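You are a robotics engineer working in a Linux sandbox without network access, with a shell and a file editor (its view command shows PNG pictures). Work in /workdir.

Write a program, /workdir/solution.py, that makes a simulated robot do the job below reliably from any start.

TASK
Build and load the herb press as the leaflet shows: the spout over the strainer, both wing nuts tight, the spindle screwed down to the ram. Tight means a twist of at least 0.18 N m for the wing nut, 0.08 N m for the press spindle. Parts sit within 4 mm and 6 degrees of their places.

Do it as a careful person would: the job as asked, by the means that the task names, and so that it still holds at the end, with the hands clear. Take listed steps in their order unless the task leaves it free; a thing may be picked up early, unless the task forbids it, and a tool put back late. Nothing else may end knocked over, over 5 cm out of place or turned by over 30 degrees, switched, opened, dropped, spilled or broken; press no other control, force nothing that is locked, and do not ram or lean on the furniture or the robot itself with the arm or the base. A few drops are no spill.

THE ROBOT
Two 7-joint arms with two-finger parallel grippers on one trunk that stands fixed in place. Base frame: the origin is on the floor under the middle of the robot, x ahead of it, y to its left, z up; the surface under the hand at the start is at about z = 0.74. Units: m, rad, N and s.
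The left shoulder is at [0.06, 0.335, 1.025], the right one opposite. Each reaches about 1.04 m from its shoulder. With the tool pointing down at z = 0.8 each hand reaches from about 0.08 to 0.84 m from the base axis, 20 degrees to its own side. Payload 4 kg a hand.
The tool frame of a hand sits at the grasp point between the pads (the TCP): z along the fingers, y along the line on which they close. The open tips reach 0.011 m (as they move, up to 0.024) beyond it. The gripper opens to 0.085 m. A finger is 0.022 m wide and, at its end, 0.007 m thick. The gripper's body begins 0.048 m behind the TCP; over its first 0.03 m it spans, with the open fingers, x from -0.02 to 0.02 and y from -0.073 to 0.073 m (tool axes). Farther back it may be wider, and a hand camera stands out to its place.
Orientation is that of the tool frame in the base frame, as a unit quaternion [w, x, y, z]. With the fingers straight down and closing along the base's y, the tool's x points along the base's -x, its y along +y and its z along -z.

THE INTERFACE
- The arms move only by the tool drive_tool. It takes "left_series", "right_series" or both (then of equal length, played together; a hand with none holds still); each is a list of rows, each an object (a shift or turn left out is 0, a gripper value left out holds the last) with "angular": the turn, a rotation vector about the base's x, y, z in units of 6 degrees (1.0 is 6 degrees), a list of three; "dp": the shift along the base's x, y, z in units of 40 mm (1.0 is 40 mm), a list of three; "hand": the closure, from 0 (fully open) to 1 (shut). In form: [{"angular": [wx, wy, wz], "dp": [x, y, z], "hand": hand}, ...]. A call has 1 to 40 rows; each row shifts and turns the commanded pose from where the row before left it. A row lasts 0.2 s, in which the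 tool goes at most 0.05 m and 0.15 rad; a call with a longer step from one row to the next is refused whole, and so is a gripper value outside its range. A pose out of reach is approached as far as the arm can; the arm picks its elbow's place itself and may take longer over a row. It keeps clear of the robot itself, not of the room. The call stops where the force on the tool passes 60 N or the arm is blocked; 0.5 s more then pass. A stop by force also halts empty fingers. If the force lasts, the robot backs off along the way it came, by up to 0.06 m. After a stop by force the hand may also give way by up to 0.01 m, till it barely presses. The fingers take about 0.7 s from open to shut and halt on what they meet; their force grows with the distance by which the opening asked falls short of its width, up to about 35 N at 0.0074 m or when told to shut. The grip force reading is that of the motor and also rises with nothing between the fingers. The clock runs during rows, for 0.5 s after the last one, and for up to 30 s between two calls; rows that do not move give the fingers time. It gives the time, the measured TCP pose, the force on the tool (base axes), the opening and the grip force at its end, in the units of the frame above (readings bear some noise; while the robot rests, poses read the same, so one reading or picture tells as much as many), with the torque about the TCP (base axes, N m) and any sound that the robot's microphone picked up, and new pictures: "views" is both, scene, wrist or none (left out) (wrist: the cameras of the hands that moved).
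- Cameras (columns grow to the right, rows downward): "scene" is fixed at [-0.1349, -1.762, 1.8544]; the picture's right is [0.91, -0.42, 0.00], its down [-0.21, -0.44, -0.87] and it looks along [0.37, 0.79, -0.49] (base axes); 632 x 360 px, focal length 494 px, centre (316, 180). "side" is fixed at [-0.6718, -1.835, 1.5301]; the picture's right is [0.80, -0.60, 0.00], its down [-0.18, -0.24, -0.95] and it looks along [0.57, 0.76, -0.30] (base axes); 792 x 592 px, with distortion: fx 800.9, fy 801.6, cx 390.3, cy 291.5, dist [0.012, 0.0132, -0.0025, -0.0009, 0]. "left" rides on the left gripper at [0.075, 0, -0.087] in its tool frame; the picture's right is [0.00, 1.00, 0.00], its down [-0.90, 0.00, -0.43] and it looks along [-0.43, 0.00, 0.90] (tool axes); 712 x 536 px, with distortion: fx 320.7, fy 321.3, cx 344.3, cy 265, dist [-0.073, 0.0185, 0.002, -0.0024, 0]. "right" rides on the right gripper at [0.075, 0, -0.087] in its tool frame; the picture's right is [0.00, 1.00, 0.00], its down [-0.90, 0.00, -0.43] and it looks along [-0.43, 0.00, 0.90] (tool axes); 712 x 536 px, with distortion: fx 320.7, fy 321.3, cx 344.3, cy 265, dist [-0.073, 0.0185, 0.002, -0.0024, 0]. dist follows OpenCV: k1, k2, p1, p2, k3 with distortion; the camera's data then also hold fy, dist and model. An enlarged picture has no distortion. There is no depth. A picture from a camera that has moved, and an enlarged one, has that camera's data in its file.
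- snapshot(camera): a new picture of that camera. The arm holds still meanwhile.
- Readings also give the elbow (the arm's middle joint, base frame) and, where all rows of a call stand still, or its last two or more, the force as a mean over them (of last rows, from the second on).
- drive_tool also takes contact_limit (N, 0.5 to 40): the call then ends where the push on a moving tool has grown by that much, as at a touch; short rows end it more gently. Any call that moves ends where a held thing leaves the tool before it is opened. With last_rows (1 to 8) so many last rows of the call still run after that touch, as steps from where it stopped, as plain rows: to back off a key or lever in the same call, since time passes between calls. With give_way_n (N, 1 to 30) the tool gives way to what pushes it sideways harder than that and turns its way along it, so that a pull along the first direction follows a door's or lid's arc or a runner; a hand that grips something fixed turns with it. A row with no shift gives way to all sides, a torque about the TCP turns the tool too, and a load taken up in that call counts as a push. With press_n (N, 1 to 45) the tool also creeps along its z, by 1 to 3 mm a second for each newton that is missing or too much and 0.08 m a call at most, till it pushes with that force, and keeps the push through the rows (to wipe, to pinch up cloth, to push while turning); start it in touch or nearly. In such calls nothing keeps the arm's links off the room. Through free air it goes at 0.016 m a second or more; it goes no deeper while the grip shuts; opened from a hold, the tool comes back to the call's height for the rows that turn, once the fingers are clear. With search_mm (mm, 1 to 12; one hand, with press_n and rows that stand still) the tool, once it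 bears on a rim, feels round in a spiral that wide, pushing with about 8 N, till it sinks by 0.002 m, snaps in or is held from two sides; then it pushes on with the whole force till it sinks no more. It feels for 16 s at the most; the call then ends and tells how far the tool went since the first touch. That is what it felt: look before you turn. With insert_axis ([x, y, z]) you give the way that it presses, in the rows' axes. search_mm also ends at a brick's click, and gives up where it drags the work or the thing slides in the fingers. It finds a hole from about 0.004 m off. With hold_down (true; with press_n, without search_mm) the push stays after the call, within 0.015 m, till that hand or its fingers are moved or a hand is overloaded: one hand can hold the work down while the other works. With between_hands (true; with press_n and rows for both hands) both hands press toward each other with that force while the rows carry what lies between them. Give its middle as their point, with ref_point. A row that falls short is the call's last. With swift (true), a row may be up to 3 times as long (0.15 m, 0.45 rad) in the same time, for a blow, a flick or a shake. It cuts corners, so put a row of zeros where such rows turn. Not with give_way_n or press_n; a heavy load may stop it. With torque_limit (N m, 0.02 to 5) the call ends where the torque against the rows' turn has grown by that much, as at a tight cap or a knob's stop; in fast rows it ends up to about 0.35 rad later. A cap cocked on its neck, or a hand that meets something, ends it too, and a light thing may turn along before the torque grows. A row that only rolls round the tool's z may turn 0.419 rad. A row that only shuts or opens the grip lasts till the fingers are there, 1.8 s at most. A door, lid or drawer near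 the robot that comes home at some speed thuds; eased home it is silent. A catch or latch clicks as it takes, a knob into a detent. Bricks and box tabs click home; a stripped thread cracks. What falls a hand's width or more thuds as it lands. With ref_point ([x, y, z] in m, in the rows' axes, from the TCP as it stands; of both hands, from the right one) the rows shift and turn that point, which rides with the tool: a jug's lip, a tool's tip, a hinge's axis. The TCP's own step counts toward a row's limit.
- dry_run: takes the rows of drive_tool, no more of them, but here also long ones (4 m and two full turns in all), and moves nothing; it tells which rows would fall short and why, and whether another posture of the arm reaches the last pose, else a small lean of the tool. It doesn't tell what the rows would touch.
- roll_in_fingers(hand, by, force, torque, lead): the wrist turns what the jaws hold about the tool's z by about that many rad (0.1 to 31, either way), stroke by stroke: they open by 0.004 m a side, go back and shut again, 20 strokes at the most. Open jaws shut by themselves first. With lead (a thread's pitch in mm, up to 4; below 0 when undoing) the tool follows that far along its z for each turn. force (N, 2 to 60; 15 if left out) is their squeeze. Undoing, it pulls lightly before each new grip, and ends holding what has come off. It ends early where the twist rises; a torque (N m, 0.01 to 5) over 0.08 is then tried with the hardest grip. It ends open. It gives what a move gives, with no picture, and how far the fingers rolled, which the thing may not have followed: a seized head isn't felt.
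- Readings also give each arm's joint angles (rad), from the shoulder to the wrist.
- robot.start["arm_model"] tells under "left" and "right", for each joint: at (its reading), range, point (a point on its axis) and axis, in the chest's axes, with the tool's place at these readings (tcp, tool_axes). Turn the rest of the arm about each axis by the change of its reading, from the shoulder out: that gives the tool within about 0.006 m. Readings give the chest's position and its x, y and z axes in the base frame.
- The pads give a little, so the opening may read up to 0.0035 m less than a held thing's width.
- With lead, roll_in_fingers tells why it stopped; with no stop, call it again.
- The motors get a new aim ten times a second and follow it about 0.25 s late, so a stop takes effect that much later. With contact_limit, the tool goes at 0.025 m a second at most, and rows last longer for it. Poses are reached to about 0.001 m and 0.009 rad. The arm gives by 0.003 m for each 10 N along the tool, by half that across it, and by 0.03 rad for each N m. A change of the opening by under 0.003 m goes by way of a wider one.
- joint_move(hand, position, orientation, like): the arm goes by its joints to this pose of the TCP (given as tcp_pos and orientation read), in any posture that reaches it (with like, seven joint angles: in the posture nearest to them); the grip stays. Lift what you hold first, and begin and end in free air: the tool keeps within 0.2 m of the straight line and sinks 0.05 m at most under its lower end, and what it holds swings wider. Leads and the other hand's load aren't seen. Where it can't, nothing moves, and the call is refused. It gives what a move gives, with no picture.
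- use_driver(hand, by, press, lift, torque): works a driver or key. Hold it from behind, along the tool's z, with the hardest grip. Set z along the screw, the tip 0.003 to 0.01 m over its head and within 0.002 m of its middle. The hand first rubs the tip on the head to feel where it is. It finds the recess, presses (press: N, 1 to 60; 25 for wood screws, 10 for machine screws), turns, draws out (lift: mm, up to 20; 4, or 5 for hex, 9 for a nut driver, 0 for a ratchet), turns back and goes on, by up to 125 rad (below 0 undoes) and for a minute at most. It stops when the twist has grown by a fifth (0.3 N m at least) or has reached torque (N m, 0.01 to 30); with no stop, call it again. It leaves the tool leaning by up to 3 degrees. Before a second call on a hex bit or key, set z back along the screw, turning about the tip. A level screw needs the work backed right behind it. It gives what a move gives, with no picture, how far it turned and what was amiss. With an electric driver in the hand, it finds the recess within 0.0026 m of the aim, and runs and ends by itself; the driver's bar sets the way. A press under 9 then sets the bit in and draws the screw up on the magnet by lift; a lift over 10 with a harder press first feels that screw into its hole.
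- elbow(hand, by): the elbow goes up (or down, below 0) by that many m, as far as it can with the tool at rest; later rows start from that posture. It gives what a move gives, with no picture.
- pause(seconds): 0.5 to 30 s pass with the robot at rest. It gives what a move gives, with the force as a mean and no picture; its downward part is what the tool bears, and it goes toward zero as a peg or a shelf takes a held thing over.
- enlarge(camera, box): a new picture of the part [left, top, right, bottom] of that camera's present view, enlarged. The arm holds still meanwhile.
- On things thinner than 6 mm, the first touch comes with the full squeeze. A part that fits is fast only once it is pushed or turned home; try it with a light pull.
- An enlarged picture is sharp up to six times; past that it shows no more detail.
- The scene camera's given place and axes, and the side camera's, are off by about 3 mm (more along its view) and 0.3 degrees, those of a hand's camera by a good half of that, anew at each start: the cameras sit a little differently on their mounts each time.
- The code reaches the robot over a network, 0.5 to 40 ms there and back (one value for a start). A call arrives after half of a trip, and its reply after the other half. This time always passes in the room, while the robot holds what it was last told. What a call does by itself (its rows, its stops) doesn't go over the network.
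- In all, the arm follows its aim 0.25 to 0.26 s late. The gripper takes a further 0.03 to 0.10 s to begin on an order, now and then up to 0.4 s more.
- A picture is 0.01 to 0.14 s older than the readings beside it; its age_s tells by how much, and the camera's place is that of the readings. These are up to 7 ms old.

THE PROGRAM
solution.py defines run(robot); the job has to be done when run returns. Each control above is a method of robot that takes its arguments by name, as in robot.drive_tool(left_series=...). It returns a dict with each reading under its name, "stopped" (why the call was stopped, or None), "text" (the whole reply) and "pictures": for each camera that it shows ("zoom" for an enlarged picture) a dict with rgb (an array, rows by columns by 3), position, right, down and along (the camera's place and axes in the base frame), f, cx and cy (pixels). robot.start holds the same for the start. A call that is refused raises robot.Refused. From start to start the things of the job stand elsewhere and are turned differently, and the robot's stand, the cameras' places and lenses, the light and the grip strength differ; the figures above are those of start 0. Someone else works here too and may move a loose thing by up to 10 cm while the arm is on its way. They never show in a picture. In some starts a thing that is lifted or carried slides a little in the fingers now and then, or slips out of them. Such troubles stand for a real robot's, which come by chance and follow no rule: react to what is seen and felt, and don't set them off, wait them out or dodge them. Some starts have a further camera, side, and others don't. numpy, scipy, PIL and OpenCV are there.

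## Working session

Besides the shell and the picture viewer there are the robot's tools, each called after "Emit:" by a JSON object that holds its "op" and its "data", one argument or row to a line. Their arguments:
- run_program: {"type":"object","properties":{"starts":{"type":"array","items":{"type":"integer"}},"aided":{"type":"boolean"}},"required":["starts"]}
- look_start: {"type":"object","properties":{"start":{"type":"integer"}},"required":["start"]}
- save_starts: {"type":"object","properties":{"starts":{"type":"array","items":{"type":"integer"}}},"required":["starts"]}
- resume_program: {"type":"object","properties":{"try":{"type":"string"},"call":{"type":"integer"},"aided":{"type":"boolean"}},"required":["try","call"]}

Start 0 reads:
time_s: 0.0
left_tcp_pos: [0.513, 0.1791, 1.0414]
left_orientation: [0.0, -0.001, 1.0, 0.0]
left_ft_force: [-0.6, -0.6, 0.2]
left_moment: [0.04, -0.03, 0.0]
left_finger_gap: 0.0854
left_gripper_force: 0.0
left_joint angles: [-0.079, 0.494, -0.661, 1.33, 0.3, 1.417, 2.571]
left_elbow: [0.2529, 0.3521, 1.3968]
right_tcp_pos: [0.4747, -0.265, 1.0701]
right_orientation: [0.0, 0.0, 1.0, 0.0]
right_ft_force: [-0.5, -0.4, 0.5]
right_moment: [0.02, 0.01, -0.01]
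right_finger_gap: 0.0852
right_gripper_force: 0.1
right_joint angles: [-0.635, 0.604, -1.396, 1.445, 0.593, 1.574, 2.421]
right_elbow: [0.2423, -0.4764, 1.3763]
chest position: [0.0001, 0.0001, 1.0248]
chest axes: [[1.0, 0.0004, 0.0], [-0.0004, 1.0, 0.0], [0.0, 0.0, 1.0]]
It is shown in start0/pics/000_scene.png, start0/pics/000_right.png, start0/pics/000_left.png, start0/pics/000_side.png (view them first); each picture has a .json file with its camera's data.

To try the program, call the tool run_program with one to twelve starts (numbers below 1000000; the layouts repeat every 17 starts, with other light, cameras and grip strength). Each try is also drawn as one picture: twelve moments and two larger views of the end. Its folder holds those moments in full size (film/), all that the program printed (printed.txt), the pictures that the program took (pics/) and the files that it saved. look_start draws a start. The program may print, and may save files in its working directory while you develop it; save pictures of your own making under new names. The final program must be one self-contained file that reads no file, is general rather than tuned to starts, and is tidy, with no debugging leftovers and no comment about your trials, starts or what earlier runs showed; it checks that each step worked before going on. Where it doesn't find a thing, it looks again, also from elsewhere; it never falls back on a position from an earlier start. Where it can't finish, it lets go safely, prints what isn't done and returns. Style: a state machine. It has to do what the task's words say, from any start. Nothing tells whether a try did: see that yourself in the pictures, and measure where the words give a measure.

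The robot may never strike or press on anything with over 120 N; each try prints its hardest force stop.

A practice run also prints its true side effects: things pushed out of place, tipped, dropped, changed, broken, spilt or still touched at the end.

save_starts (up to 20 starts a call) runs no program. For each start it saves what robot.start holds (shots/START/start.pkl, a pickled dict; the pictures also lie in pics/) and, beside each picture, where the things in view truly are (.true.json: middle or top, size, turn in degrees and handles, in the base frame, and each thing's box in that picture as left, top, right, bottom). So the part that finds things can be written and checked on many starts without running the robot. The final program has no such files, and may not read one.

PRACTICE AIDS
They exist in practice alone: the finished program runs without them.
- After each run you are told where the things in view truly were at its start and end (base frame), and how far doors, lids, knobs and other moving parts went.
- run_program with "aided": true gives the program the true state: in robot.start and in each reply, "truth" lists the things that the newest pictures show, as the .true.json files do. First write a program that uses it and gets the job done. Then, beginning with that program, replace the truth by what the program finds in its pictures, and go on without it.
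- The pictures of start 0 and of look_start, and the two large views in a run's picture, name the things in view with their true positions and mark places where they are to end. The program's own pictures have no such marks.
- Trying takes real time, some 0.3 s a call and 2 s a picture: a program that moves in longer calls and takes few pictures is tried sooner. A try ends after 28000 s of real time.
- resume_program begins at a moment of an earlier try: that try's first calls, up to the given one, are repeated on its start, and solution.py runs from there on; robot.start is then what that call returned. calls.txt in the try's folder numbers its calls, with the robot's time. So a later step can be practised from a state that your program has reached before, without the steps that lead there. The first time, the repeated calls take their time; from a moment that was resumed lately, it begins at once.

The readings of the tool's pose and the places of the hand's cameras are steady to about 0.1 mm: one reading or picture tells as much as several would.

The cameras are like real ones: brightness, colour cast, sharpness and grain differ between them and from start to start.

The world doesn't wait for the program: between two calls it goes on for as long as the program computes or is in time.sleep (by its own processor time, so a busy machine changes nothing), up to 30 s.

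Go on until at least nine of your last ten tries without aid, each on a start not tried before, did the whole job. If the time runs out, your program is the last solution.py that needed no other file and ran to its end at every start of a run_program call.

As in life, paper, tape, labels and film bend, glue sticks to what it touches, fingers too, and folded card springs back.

```bash
cd /workdir; ls -laR . | head -50; cat start0/pics/*.json; nproc; free -g; python3 -V; pip list 2>/dev/null
```

```text
.:
total 16
drwxr-xr-x  4 agent agent 4096 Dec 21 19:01 .
drwxr-xr-x 22 root  root  4096 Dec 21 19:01 ..
drwxr-xr-x  2 agent agent 4096 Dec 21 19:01 pics
drwxr-xr-x  3 agent agent 4096 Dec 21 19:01 start0

./pics:
total 8
drwxr-xr-x 2 agent agent 4096 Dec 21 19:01 .
drwxr-xr-x 4 agent agent 4096 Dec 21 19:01 ..

./start0:
total 12
drwxr-xr-x 3 agent agent 4096 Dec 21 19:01 .
drwxr-xr-x 4 agent agent 4096 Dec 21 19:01 ..
drwxr-xr-x 2 agent agent 4096 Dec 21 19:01 pics

./start0/pics:
total 1876
drwxr-xr-x 2 agent agent   4096 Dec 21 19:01 .
drwxr-xr-x 3 agent agent   4096 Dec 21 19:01 ..
-rw-r--r-- 1 agent agent    272 Jan  1  1970 000_left.json
-rw-r--r-- 1 agent agent 488018 Jan  1  1970 000_left.png
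-rw-r--r-- 1 agent agent    271 Jan  1  1970 000_right.json
-rw-r--r-- 1 agent agent 508127 Jan  1  1970 000_right.png
-rw-r--r-- 1 agent agent    197 Jan  1  1970 000_scene.json
-rw-r--r-- 1 agent agent 306657 Jan  1  1970 000_scene.png
-rw-r--r-- 1 agent agent    277 Jan  1  1970 000_side.json
-rw-r--r-- 1 agent agent 584352 Jan  1  1970 000_side.png
{"position": [0.4381, 0.1791, 1.1288], "right": [-0.0018, 1.0, 0.0004], "down": [0.9028, 0.0015, 0.4299], "along": [0.4299, 0.0011, -0.9028], "f": 320.7, "cx": 344.3, "cy": 265.0, "fy": 321.3, "dist": [-0.073, 0.0185, 0.002, -0.0024, 0], "model": "radial", "age_s": 0.095}{"position": [0.3998, -0.2651, 1.1571], "right": [-0.0011, 1.0, 0.001], "down": [0.9027, 0.0006, 0.4304], "along": [0.4304, 0.0014, -0.9027], "f": 320.7, "cx": 344.3, "cy": 265.0, "fy": 321.3, "dist": [-0.073, 0.0185, 0.002, -0.0024, 0], "model": "radial", "age_s": 0.11}{"position": [-0.1349, -1.762, 1.8544], "right": [0.9057, -0.4239, 0.0], "down": [-0.2068, -0.4419, -0.8729], "along": [0.37, 0.7906, -0.4879], "f": 494.5, "cx": 316.0, "cy": 180.0, "age_s": 0.099}{"position": [-0.6718, -1.835, 1.5301], "right": [0.7988, -0.6016, 0.0], "down": [-0.1796, -0.2384, -0.9544], "along": [0.5742, 0.7624, -0.2985], "f": 800.9, "cx": 390.3, "cy": 291.5, "fy": 801.6, "dist": [0.012, 0.0132, -0.0025, -0.0009, 0], "model": "radial", "age_s": 0.121}2
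               total        used        free      shared  buff/cache   available
Mem:               3           0           3           0           0           3
Swap:              0           0           0
Python 3.13.15
```

View /workdir/start0/pics/000_scene.png

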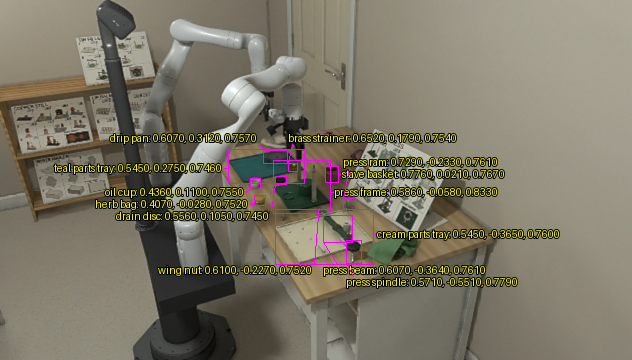

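View /workdir/start0/pics/000_right.png

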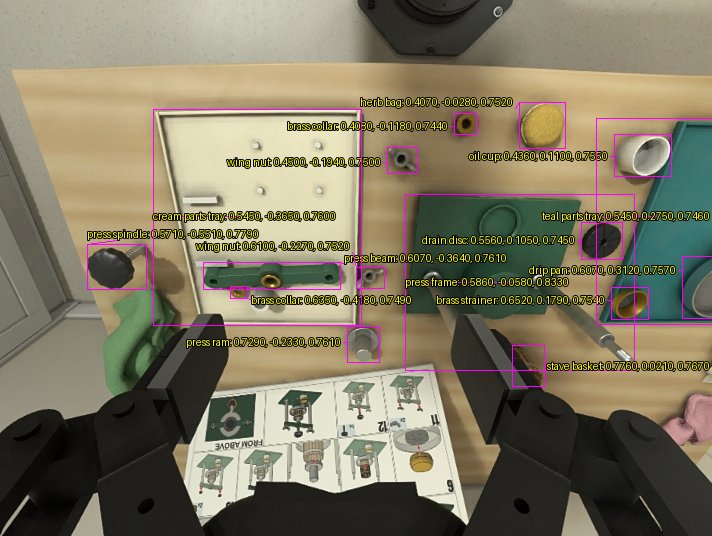

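View /workdir/start0/pics/000_left.png

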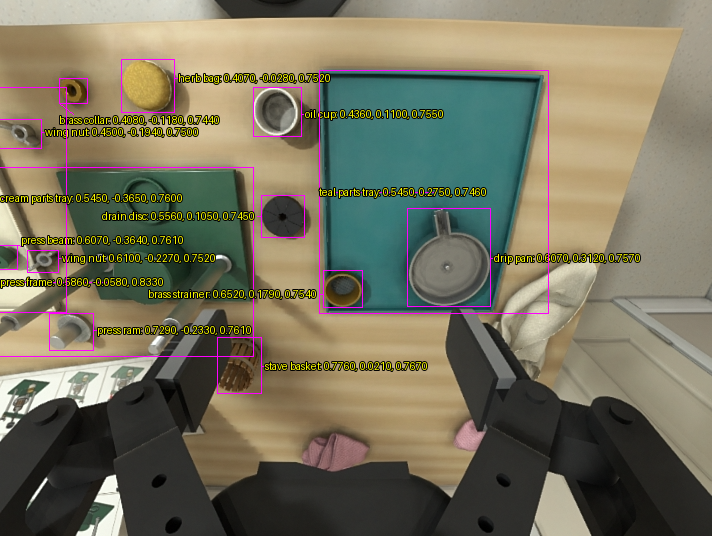

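View /workdir/start0/pics/000_side.png

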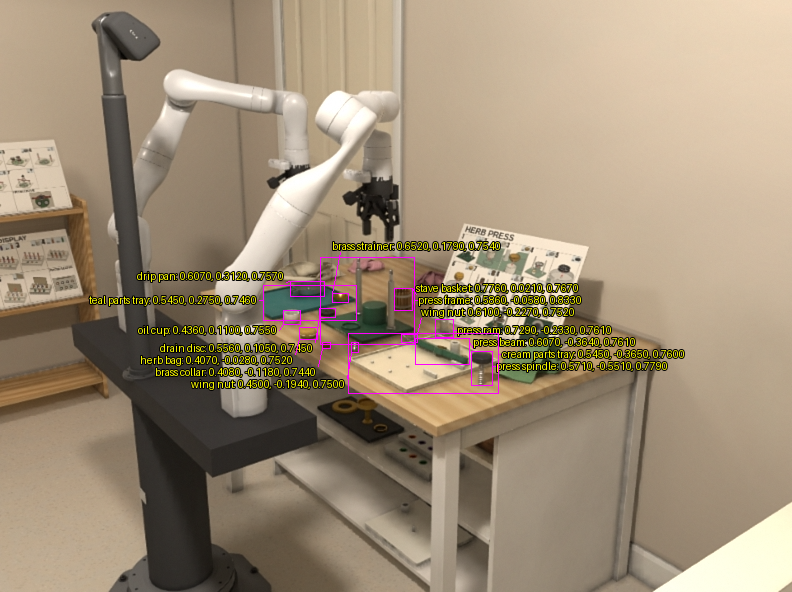

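Emit:
{"op": "save_starts", "data": {
  "starts": [0,1,2,3,4,5,6,7,8,9,10,11,12,13,14,15,16]
}}

```text
shots/0: start.pkl, pics/000_scene.true.json, pics/000_right.true.json, pics/000_left.true.json, pics/000_side.true.json
shots/1: start.pkl, pics/000_scene.true.json, pics/000_right.true.json, pics/000_left.true.json, pics/000_side.true.json
shots/2: start.pkl, pics/000_scene.true.json, pics/000_right.true.json, pics/000_left.true.json, pics/000_side.true.json
shots/3: start.pkl, pics/000_scene.true.json, pics/000_right.true.json, pics/000_left.true.json, pics/000_side.true.json
shots/4: start.pkl, pics/000_scene.true.json, pics/000_right.true.json, pics/000_left.true.json, pics/000_side.true.json
shots/5: start.pkl, pics/000_scene.true.json, pics/000_right.true.json, pics/000_left.true.json, pics/000_side.true.json
shots/6: start.pkl, pics/000_scene.true.json, pics/000_right.true.json, pics/000_left.true.json, pics/000_side.true.json
shots/7: start.pkl, pics/000_scene.true.json, pics/000_right.true.json, pics/000_left.true.json, pics/000_side.true.json
shots/8: start.pkl, pics/000_scene.true.json, pics/000_right.true.json, pics/000_left.true.json, pics/000_side.true.json
shots/9: start.pkl, pics/000_scene.true.json, pics/000_right.true.json, pics/000_left.true.json, pics/000_side.true.json
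shots/10: start.pkl, pics/000_scene.true.json, pics/000_right.true.json, pics/000_left.true.json, pics/000_side.true.json
shots/11: start.pkl, pics/000_scene.true.json, pics/000_right.true.json, pics/000_left.true.json, pics/000_side.true.json
shots/12: start.pkl, pics/000_scene.true.json, pics/000_right.true.json, pics/000_left.true.json, pics/000_side.true.json
shots/13: start.pkl, pics/000_scene.true.json, pics/000_right.true.json, pics/000_left.true.json, pics/000_side.true.json
shots/14: start.pkl, pics/000_scene.true.json, pics/000_right.true.json, pics/000_left.true.json, pics/000_side.true.json
shots/15: start.pkl, pics/000_scene.true.json, pics/000_right.true.json, pics/000_left.true.json, pics/000_side.true.json
shots/16: start.pkl, pics/000_scene.true.json, pics/000_right.true.json, pics/000_left.true.json, pics/000_side.true.json
```

```bash
cd /workdir; mkdir -p tools view; cat > tools/truth.py <<'E'
import json,glob,sys
def truth(s, d='shots'):
    out=[]
    for c in ['right','left','scene','side']:
        try: t=json.load(open(f'/workdir/{d}/{s}/pics/000_{c}.true.json'))
        except FileNotFoundError: continue
        for th in t['things']:
            if not any(o['name']==th['name'] and o['centre']==th['centre'] for o in out): out.append(th)
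    return out
if __name__=='__main__':
    import pickle
    for s in map(int,sys.argv[1:]):
        st=pickle.load(open(f'/workdir/shots/{s}/start.pkl','rb'))
        print('---',s, st['left_tcp_pos'], st['right_tcp_pos'], st['chest position'], st['chest axes'][0], list(st['pictures']))
        for th in truth(s):
            print('  %-17s'%th['name'],th['centre'],th['size'],th['yaw'],th['tilt'],th['foot_top_z'], {k:v for k,v in th.items() if k not in ('name','centre','size','yaw','tilt','foot_top_z','box')} or '')
E
python3 tools/truth.py 0 1 2 3 4 5 6 7 8
```

```text
--- 0 [0.513, 0.1791, 1.0414] [0.4747, -0.265, 1.0701] [0.0001, 0.0001, 1.0248] [1.0, 0.0004, 0.0] ['scene', 'right', 'left', 'side']
  press frame       [0.586, -0.058, 0.833] [0.22, 0.18, 0.186] -91.0 0 [0.74, 0.926] 
  oil cup           [0.436, 0.11, 0.755] [0.046, 0.046, 0.03] 43.0 0 [0.74, 0.77] 
  brass strainer    [0.652, 0.179, 0.754] [0.05, 0.049, 0.018] -75.0 0 [0.745, 0.763] 
  drip pan          [0.607, 0.312, 0.757] [0.104, 0.13, 0.024] -75.0 0 [0.745, 0.769] 
  drain disc        [0.556, 0.105, 0.745] [0.05, 0.05, 0.011] -118.0 0 [0.74, 0.751] 
  herb bag          [0.407, -0.028, 0.752] [0.048, 0.048, 0.025] -29.0 0 [0.74, 0.765] 
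  stave basket      [0.776, 0.021, 0.767] [0.059, 0.059, 0.055] 66.0 0 [0.74, 0.795] 
  press ram         [0.729, -0.233, 0.761] [0.051, 0.051, 0.042] -94.0 0 [0.74, 0.782] 
  press beam        [0.607, -0.364, 0.761] [0.188, 0.037, 0.02] -88.0 20 [0.743, 0.778] 
  brass collar      [0.635, -0.418, 0.749] [0.022, 0.022, 0.009] -167.0 0 [0.745, 0.754] 
  brass collar      [0.408, -0.118, 0.744] [0.022, 0.022, 0.009] -99.0 0 [0.74, 0.749] 
  wing nut          [0.45, -0.194, 0.75] [0.047, 0.018, 0.021] -126.0 0 [0.74, 0.761] 
  wing nut          [0.61, -0.227, 0.752] [0.047, 0.018, 0.021] -58.0 14 [0.736, 0.768] 
  press spindle     [0.571, -0.551, 0.779] [0.052, 0.052, 0.078] -100.0 0 [0.74, 0.818] 
  teal parts tray   [0.545, 0.275, 0.746] [0.24, 0.3, 0.012] -90.0 0 [0.74, 0.752] 
  cream parts tray  [0.545, -0.365, 0.76] [0.24, 0.3, 0.04] -90.0 0 [0.74, 0.78] 
--- 1 [0.49, 0.2356, 1.0636] [0.506, -0.1985, 1.0449] [-0.0, 0.0, 1.0248] [1.0, 0.0, 0.0] ['scene', 'right', 'left', 'side']
  press frame       [0.424, -0.017, 0.833] [0.22, 0.18, 0.186] -12.0 0 [0.74, 0.926] 
  oil cup           [0.632, 0.14, 0.755] [0.046, 0.046, 0.03] 171.0 0 [0.74, 0.77] 
  brass strainer    [0.739, 0.205, 0.749] [0.05, 0.049, 0.018] 59.0 0 [0.74, 0.758] 
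  drip pan          [0.505, 0.348, 0.757] [0.104, 0.13, 0.024] 14.0 0 [0.745, 0.769] 
  drain disc        [0.4, 0.169, 0.745] [0.05, 0.05, 0.011] 114.0 0 [0.74, 0.751] 
  herb bag          [0.529, 0.556, 0.752] [0.048, 0.048, 0.025] 92.0 0 [0.74, 0.765] 
  stave basket      [0.604, -0.238, 0.772] [0.059, 0.059, 0.055] 165.0 0 [0.745, 0.8] 
  press ram         [0.47, -0.18, 0.766] [0.051, 0.051, 0.042] -79.0 0 [0.745, 0.787] 
  press beam        [0.495, -0.345, 0.767] [0.188, 0.037, 0.02] 0.0 0 [0.757, 0.777] 
  brass collar      [0.643, 0.05, 0.744] [0.022, 0.022, 0.009] -168.0 0 [0.74, 0.749] 
  brass collar      [0.62, -0.105, 0.744] [0.022, 0.022, 0.009] -47.0 0 [0.74, 0.749] 
  wing nut          [0.603, -0.009, 0.75] [0.047, 0.018, 0.021] -39.0 0 [0.74, 0.761] 
  wing nut          [0.448, -0.299, 0.755] [0.047, 0.018, 0.021] 18.0 0 [0.745, 0.766] 
  press spindle     [0.51, -0.452, 0.779] [0.052, 0.052, 0.078] -95.0 0 [0.74, 0.818] 
  cream parts tray  [0.495, -0.265, 0.76] [0.24, 0.3, 0.04] -90.0 0 [0.74, 0.78] 
  teal parts tray   [0.495, 0.355, 0.746] [0.24, 0.3, 0.012] -90.0 0 [0.74, 0.752] 
--- 2 [0.4689, 0.2754, 1.0133] [0.4995, -0.2139, 1.0207] [-0.0001, 0.0001, 1.0246] [1.0, 0.0004, 0.0] ['scene', 'right', 'left', 'side']
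  press frame       [0.566, 0.053, 0.833] [0.22, 0.18, 0.186] 143.0 0 [0.74, 0.926] 
  oil cup           [0.349, -0.002, 0.755] [0.046, 0.046, 0.03] 174.0 0 [0.74, 0.77] 
  brass strainer    [0.36, 0.161, 0.749] [0.05, 0.049, 0.018] -47.0 0 [0.74, 0.758] 
  drip pan          [0.489, 0.303, 0.757] [0.104, 0.13, 0.024] -53.0 0 [0.745, 0.769] 
  drain disc        [0.414, 0.531, 0.745] [0.05, 0.05, 0.011] -105.0 0 [0.74, 0.751] 
  herb bag          [0.388, 0.435, 0.757] [0.048, 0.048, 0.025] -17.0 0 [0.745, 0.77] 
  stave basket      [0.366, -0.085, 0.767] [0.059, 0.059, 0.055] 147.0 0 [0.74, 0.795] 
  press ram         [0.582, -0.203, 0.766] [0.051, 0.051, 0.042] -121.0 0 [0.745, 0.787] 
  press beam        [0.459, -0.432, 0.75] [0.188, 0.037, 0.02] -176.0 0 [0.74, 0.76] 
  brass collar      [0.37, 0.055, 0.744] [0.022, 0.022, 0.009] -12.0 0 [0.74, 0.749] 
  brass collar      [0.689, -0.123, 0.744] [0.022, 0.022, 0.009] -124.0 0 [0.74, 0.749] 
  wing nut          [0.423, -0.239, 0.755] [0.047, 0.018, 0.021] 159.0 0 [0.745, 0.766] 
  wing nut          [0.31, -0.259, 0.75] [0.047, 0.018, 0.021] 85.0 0 [0.74, 0.761] 
  press spindle     [0.47, -0.324, 0.784] [0.052, 0.052, 0.078] 88.0 0 [0.745, 0.823] 
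  teal parts tray   [0.493, 0.346, 0.746] [0.24, 0.3, 0.012] -88.0 0 [0.74, 0.752] 
  cream parts tray  [0.495, -0.265, 0.76] [0.24, 0.3, 0.04] -90.0 0 [0.74, 0.78] 
--- 3 [0.5312, 0.114, 1.0002] [0.4358, -0.3836, 1.0612] [0.0, 0.0, 1.0249] [1.0, 0.0004, 0.0] ['scene', 'right', 'left', 'side']
  press frame       [0.638, -0.112, 0.833] [0.22, 0.18, 0.186] 112.0 0 [0.74, 0.926] 
  oil cup           [0.441, 0.214, 0.76] [0.046, 0.046, 0.03] 131.0 0 [0.745, 0.775] 
  brass strainer    [0.416, 0.036, 0.749] [0.05, 0.049, 0.018] 149.0 0 [0.74, 0.758] 
  drip pan          [0.625, 0.273, 0.757] [0.104, 0.13, 0.024] -118.0 0 [0.745, 0.769] 
  drain disc        [0.521, 0.145, 0.75] [0.05, 0.05, 0.011] -81.0 0 [0.745, 0.756] 
  herb bag          [0.481, 0.303, 0.757] [0.048, 0.048, 0.025] 35.0 0 [0.745, 0.77] 
  stave basket      [0.733, -0.383, 0.767] [0.059, 0.059, 0.055] 6.0 0 [0.74, 0.795] 
  press ram         [0.635, -0.381, 0.766] [0.051, 0.051, 0.042] -119.0 0 [0.745, 0.787] 
  press beam        [0.514, -0.603, 0.757] [0.188, 0.037, 0.02] -42.0 5 [0.739, 0.775] 
  brass collar      [0.387, -0.149, 0.744] [0.022, 0.022, 0.009] 75.0 0 [0.74, 0.749] 
  brass collar      [0.456, -0.073, 0.744] [0.022, 0.022, 0.009] 9.0 0 [0.74, 0.749] 
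  wing nut          [0.394, -0.46, 0.756] [0.047, 0.018, 0.021] -3.0 5 [0.744, 0.769] 
  wing nut          [0.47, -0.352, 0.755] [0.047, 0.018, 0.021] 92.0 0 [0.745, 0.766] 
  press spindle     [0.444, -0.248, 0.779] [0.052, 0.052, 0.078] -133.0 0 [0.74, 0.818] 
  teal parts tray   [0.544, 0.224, 0.746] [0.24, 0.3, 0.012] -90.0 0 [0.74, 0.752] 
  cream parts tray  [0.522, -0.433, 0.76] [0.24, 0.3, 0.04] -88.0 0 [0.74, 0.78] 
--- 4 [0.4493, 0.0977, 1.1067] [0.4485, -0.3073, 1.094] [0.0, -0.0001, 1.0248] [1.0, 0.0004, 0.0] ['scene', 'right', 'left', 'side']
  press frame       [0.538, 0.025, 0.833] [0.22, 0.18, 0.186] 87.0 0 [0.74, 0.926] 
  oil cup           [0.416, 0.294, 0.76] [0.046, 0.046, 0.03] 175.0 0 [0.745, 0.775] 
  brass strainer    [0.37, -0.065, 0.749] [0.05, 0.049, 0.018] -2.0 0 [0.74, 0.758] 
  drip pan          [0.608, 0.316, 0.758] [0.104, 0.13, 0.024] 11.0 1 [0.745, 0.77] 
  drain disc        [0.406, 0.385, 0.75] [0.05, 0.05, 0.011] -33.0 0 [0.745, 0.756] 
  herb bag          [0.389, 0.059, 0.752] [0.048, 0.048, 0.025] 117.0 0 [0.74, 0.765] 
  stave basket      [0.687, -0.282, 0.767] [0.059, 0.059, 0.055] 39.0 0 [0.74, 0.795] 
  press ram         [0.679, -0.166, 0.761] [0.051, 0.051, 0.042] -117.0 0 [0.74, 0.782] 
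  press beam        [0.476, -0.225, 0.76] [0.188, 0.037, 0.02] 77.0 3 [0.745, 0.776] 
  brass collar      [0.492, -0.414, 0.749] [0.022, 0.022, 0.009] 59.0 0 [0.745, 0.754] 
  brass collar      [0.378, -0.379, 0.749] [0.022, 0.022, 0.009] -14.0 0 [0.745, 0.754] 
  wing nut          [0.363, -0.123, 0.75] [0.047, 0.018, 0.021] 17.0 0 [0.74, 0.761] 
  wing nut          [0.525, -0.474, 0.75] [0.047, 0.018, 0.021] 14.0 0 [0.74, 0.761] 
  press spindle     [0.571, -0.234, 0.784] [0.052, 0.052, 0.078] 41.0 0 [0.745, 0.823] 
  cream parts tray  [0.495, -0.315, 0.76] [0.24, 0.3, 0.04] -90.0 0 [0.74, 0.78] 
  teal parts tray   [0.496, 0.3, 0.746] [0.24, 0.3, 0.012] -98.0 0 [0.74, 0.752] 
--- 5 [0.4291, 0.165, 1.0914] [0.5129, -0.1793, 1.0441] [-0.0, -0.0001, 1.0246] [1.0, 0.0, 0.0] ['scene', 'right', 'left', 'side']
  press frame       [0.577, 0.033, 0.833] [0.22, 0.18, 0.186] 80.0 0 [0.74, 0.926] 
  oil cup           [0.594, 0.254, 0.76] [0.046, 0.046, 0.03] 43.0 0 [0.745, 0.775] 
  brass strainer    [0.823, 0.029, 0.749] [0.05, 0.049, 0.018] 20.0 0 [0.74, 0.758] 
  drip pan          [0.66, 0.381, 0.757] [0.104, 0.13, 0.024] 78.0 1 [0.745, 0.77] 
  drain disc        [0.541, 0.363, 0.75] [0.05, 0.05, 0.011] -86.0 0 [0.745, 0.756] 
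  herb bag          [0.762, 0.139, 0.752] [0.048, 0.048, 0.025] -5.0 0 [0.74, 0.765] 
  stave basket      [0.754, -0.148, 0.767] [0.059, 0.059, 0.055] 118.0 0 [0.74, 0.795] 
  press ram         [0.493, -0.146, 0.761] [0.051, 0.051, 0.042] -169.0 0 [0.74, 0.782] 
  press beam        [0.615, -0.472, 0.758] [0.188, 0.037, 0.02] 132.0 6 [0.739, 0.777] 
  brass collar      [0.668, -0.122, 0.744] [0.022, 0.022, 0.009] -54.0 0 [0.74, 0.749] 
  brass collar      [0.565, -0.277, 0.749] [0.022, 0.022, 0.009] -47.0 0 [0.745, 0.754] 
  wing nut          [0.785, -0.03, 0.75] [0.047, 0.018, 0.021] 5.0 0 [0.74, 0.761] 
  wing nut          [0.565, -0.137, 0.75] [0.047, 0.018, 0.021] -116.0 0 [0.74, 0.761] 
  press spindle     [0.839, -0.209, 0.779] [0.052, 0.052, 0.078] 91.0 0 [0.74, 0.818] 
  cream parts tray  [0.645, -0.315, 0.76] [0.24, 0.3, 0.04] -90.0 0 [0.74, 0.78] 
  teal parts tray   [0.64, 0.315, 0.746] [0.24, 0.3, 0.012] -86.0 0 [0.74, 0.752] 
--- 6 [0.4536, 0.0753, 1.0485] [0.4219, -0.3431, 1.0674] [0.0, -0.0001, 1.0247] [1.0, 0.0004, 0.0] ['scene', 'right', 'left', 'side']
  press frame       [0.613, -0.053, 0.833] [0.22, 0.18, 0.186] 83.0 0 [0.74, 0.926] 
  oil cup           [0.453, 0.002, 0.755] [0.046, 0.046, 0.03] -173.0 0 [0.74, 0.77] 
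  brass strainer    [0.607, 0.12, 0.749] [0.05, 0.049, 0.018] -77.0 0 [0.74, 0.758] 
  drip pan          [0.563, 0.345, 0.757] [0.104, 0.13, 0.024] -106.0 0 [0.745, 0.769] 
  drain disc        [0.506, 0.227, 0.75] [0.05, 0.05, 0.011] 3.0 0 [0.745, 0.756] 
  herb bag          [0.604, 0.228, 0.757] [0.048, 0.048, 0.025] -15.0 0 [0.745, 0.77] 
  stave basket      [0.647, -0.28, 0.772] [0.059, 0.059, 0.055] 104.0 0 [0.745, 0.8] 
  press ram         [0.545, -0.261, 0.766] [0.051, 0.051, 0.042] -141.0 0 [0.745, 0.787] 
  press beam        [0.577, -0.397, 0.767] [0.188, 0.037, 0.02] 160.0 0 [0.757, 0.777] 
  brass collar      [0.546, -0.359, 0.749] [0.022, 0.022, 0.009] 82.0 0 [0.745, 0.754] 
  brass collar      [0.667, -0.398, 0.749] [0.022, 0.022, 0.009] -49.0 0 [0.745, 0.754] 
  wing nut          [0.553, -0.523, 0.75] [0.047, 0.018, 0.021] -172.0 0 [0.74, 0.761] 
  wing nut          [0.464, -0.28, 0.755] [0.047, 0.018, 0.021] -100.0 0 [0.745, 0.766] 
  press spindle     [0.403, -0.096, 0.779] [0.052, 0.052, 0.078] -68.0 0 [0.74, 0.818] 
  cream parts tray  [0.545, -0.315, 0.76] [0.24, 0.3, 0.04] -90.0 0 [0.74, 0.78] 
  teal parts tray   [0.544, 0.302, 0.746] [0.24, 0.3, 0.012] -89.0 0 [0.74, 0.752] 
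--- 7 [0.4362, 0.1454, 1.0812] [0.4129, -0.2029, 1.0813] [-0.0001, 0.0001, 1.0249] [1.0, 0.0, 0.0] ['scene', 'right', 'left', 'side']
  press frame       [0.627, -0.012, 0.833] [0.22, 0.18, 0.186] -94.0 0 [0.74, 0.926] 
  oil cup           [0.571, 0.404, 0.76] [0.046, 0.046, 0.03] 138.0 0 [0.745, 0.775] 
  brass strainer    [0.637, 0.156, 0.749] [0.05, 0.049, 0.018] 99.0 0 [0.74, 0.758] 
  drip pan          [0.679, 0.328, 0.757] [0.104, 0.13, 0.024] 9.0 1 [0.745, 0.77] 
  drain disc        [0.458, 0.1, 0.745] [0.05, 0.05, 0.011] -177.0 0 [0.74, 0.751] 
  herb bag          [0.816, 0.082, 0.752] [0.048, 0.048, 0.025] 42.0 0 [0.74, 0.765] 
  stave basket      [0.439, -0.042, 0.767] [0.059, 0.059, 0.055] -25.0 0 [0.74, 0.795] 
  press ram         [0.61, -0.28, 0.766] [0.051, 0.051, 0.042] -90.0 0 [0.745, 0.787] 
  press beam        [0.586, -0.447, 0.761] [0.188, 0.037, 0.02] 92.0 7 [0.74, 0.781] 
  brass collar      [0.414, -0.354, 0.744] [0.022, 0.022, 0.009] 155.0 0 [0.74, 0.749] 
  brass collar      [0.431, -0.399, 0.744] [0.022, 0.022, 0.009] 99.0 0 [0.74, 0.749] 
  wing nut          [0.77, -0.018, 0.75] [0.047, 0.018, 0.021] -2.0 0 [0.74, 0.761] 
  wing nut          [0.54, -0.173, 0.75] [0.047, 0.018, 0.021] -15.0 0 [0.74, 0.761] 
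  press spindle     [0.705, -0.25, 0.784] [0.052, 0.052, 0.078] -74.0 0 [0.745, 0.823] 
  cream parts tray  [0.595, -0.315, 0.76] [0.24, 0.3, 0.04] -90.0 0 [0.74, 0.78] 
  teal parts tray   [0.579, 0.333, 0.746] [0.24, 0.3, 0.012] -87.0 0 [0.74, 0.752] 
--- 8 [0.4318, 0.158, 1.1036] [0.4676, -0.2768, 1.0637] [-0.0, 0.0, 1.0248] [1.0, 0.0004, 0.0] ['scene', 'right', 'left', 'side']
  press frame       [0.617, 0.023, 0.833] [0.22, 0.18, 0.186] -93.0 0 [0.74, 0.926] 
  oil cup           [0.547, 0.292, 0.76] [0.046, 0.046, 0.03] 89.0 0 [0.745, 0.775] 
  brass strainer    [0.668, 0.19, 0.749] [0.05, 0.049, 0.018] -39.0 0 [0.74, 0.758] 
  drip pan          [0.524, 0.421, 0.757] [0.104, 0.13, 0.024] -14.0 0 [0.745, 0.769] 
  drain disc        [0.296, 0.141, 0.745] [0.05, 0.05, 0.011] 13.0 0 [0.74, 0.751] 
  herb bag          [0.401, 0.159, 0.752] [0.048, 0.048, 0.025] -178.0 0 [0.74, 0.765] 
  stave basket      [0.452, 0.026, 0.767] [0.059, 0.059, 0.055] -73.0 0 [0.74, 0.795] 
  press ram         [0.436, -0.251, 0.766] [0.051, 0.051, 0.042] 161.0 0 [0.745, 0.787] 
  press beam        [0.7, -0.261, 0.75] [0.188, 0.037, 0.02] -84.0 0 [0.74, 0.76] 
  brass collar      [0.505, -0.248, 0.749] [0.022, 0.022, 0.009] 31.0 0 [0.745, 0.754] 
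  brass collar      [0.49, -0.085, 0.744] [0.022, 0.022, 0.009] -152.0 0 [0.74, 0.749] 
  wing nut          [0.336, 0.036, 0.75] [0.047, 0.018, 0.021] -64.0 0 [0.74, 0.761] 
  wing nut          [0.526, -0.414, 0.75] [0.047, 0.018, 0.021] 7.0 0 [0.74, 0.761] 
  press spindle     [0.61, -0.201, 0.784] [0.052, 0.052, 0.078] 89.0 0 [0.745, 0.823] 
  cream parts tray  [0.518, -0.26, 0.76] [0.24, 0.3, 0.04] -89.0 0 [0.74, 0.78] Traceback (most recent call last):
  File "/workdir/tools/truth.py", line 16, in <module>
    print('  %-17s'%th['name'],th['centre'],th['size'],th['yaw'],th['tilt'],th['foot_top_z'], {k:v for k,v in th.items() if k not in ('name','centre','size','yaw','tilt','foot_top_z','box')} or '')
                                            ~~^^^^^^^^
KeyError: 'size'
```

```bash
cd /workdir; python3 - <<'E'
from PIL import Image
import pickle, numpy as np
for g in range(3):
    ims=[]
    for s in range(g*6,min(17,g*6+6)):
        st=pickle.load(open(f'shots/{s}/start.pkl','rb'))
        ims.append(np.hstack([st['pictures']['right']['rgb'][:450],st['pictures']['left']['rgb'][:450]]))
    for h in range(2):
        if ims[h*3:h*3+3]:
            Image.fromarray(np.vstack(ims[h*3:h*3+3])).save(f'view/starts_{g*2+h}.png')
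E
```

```text
(no output)
```

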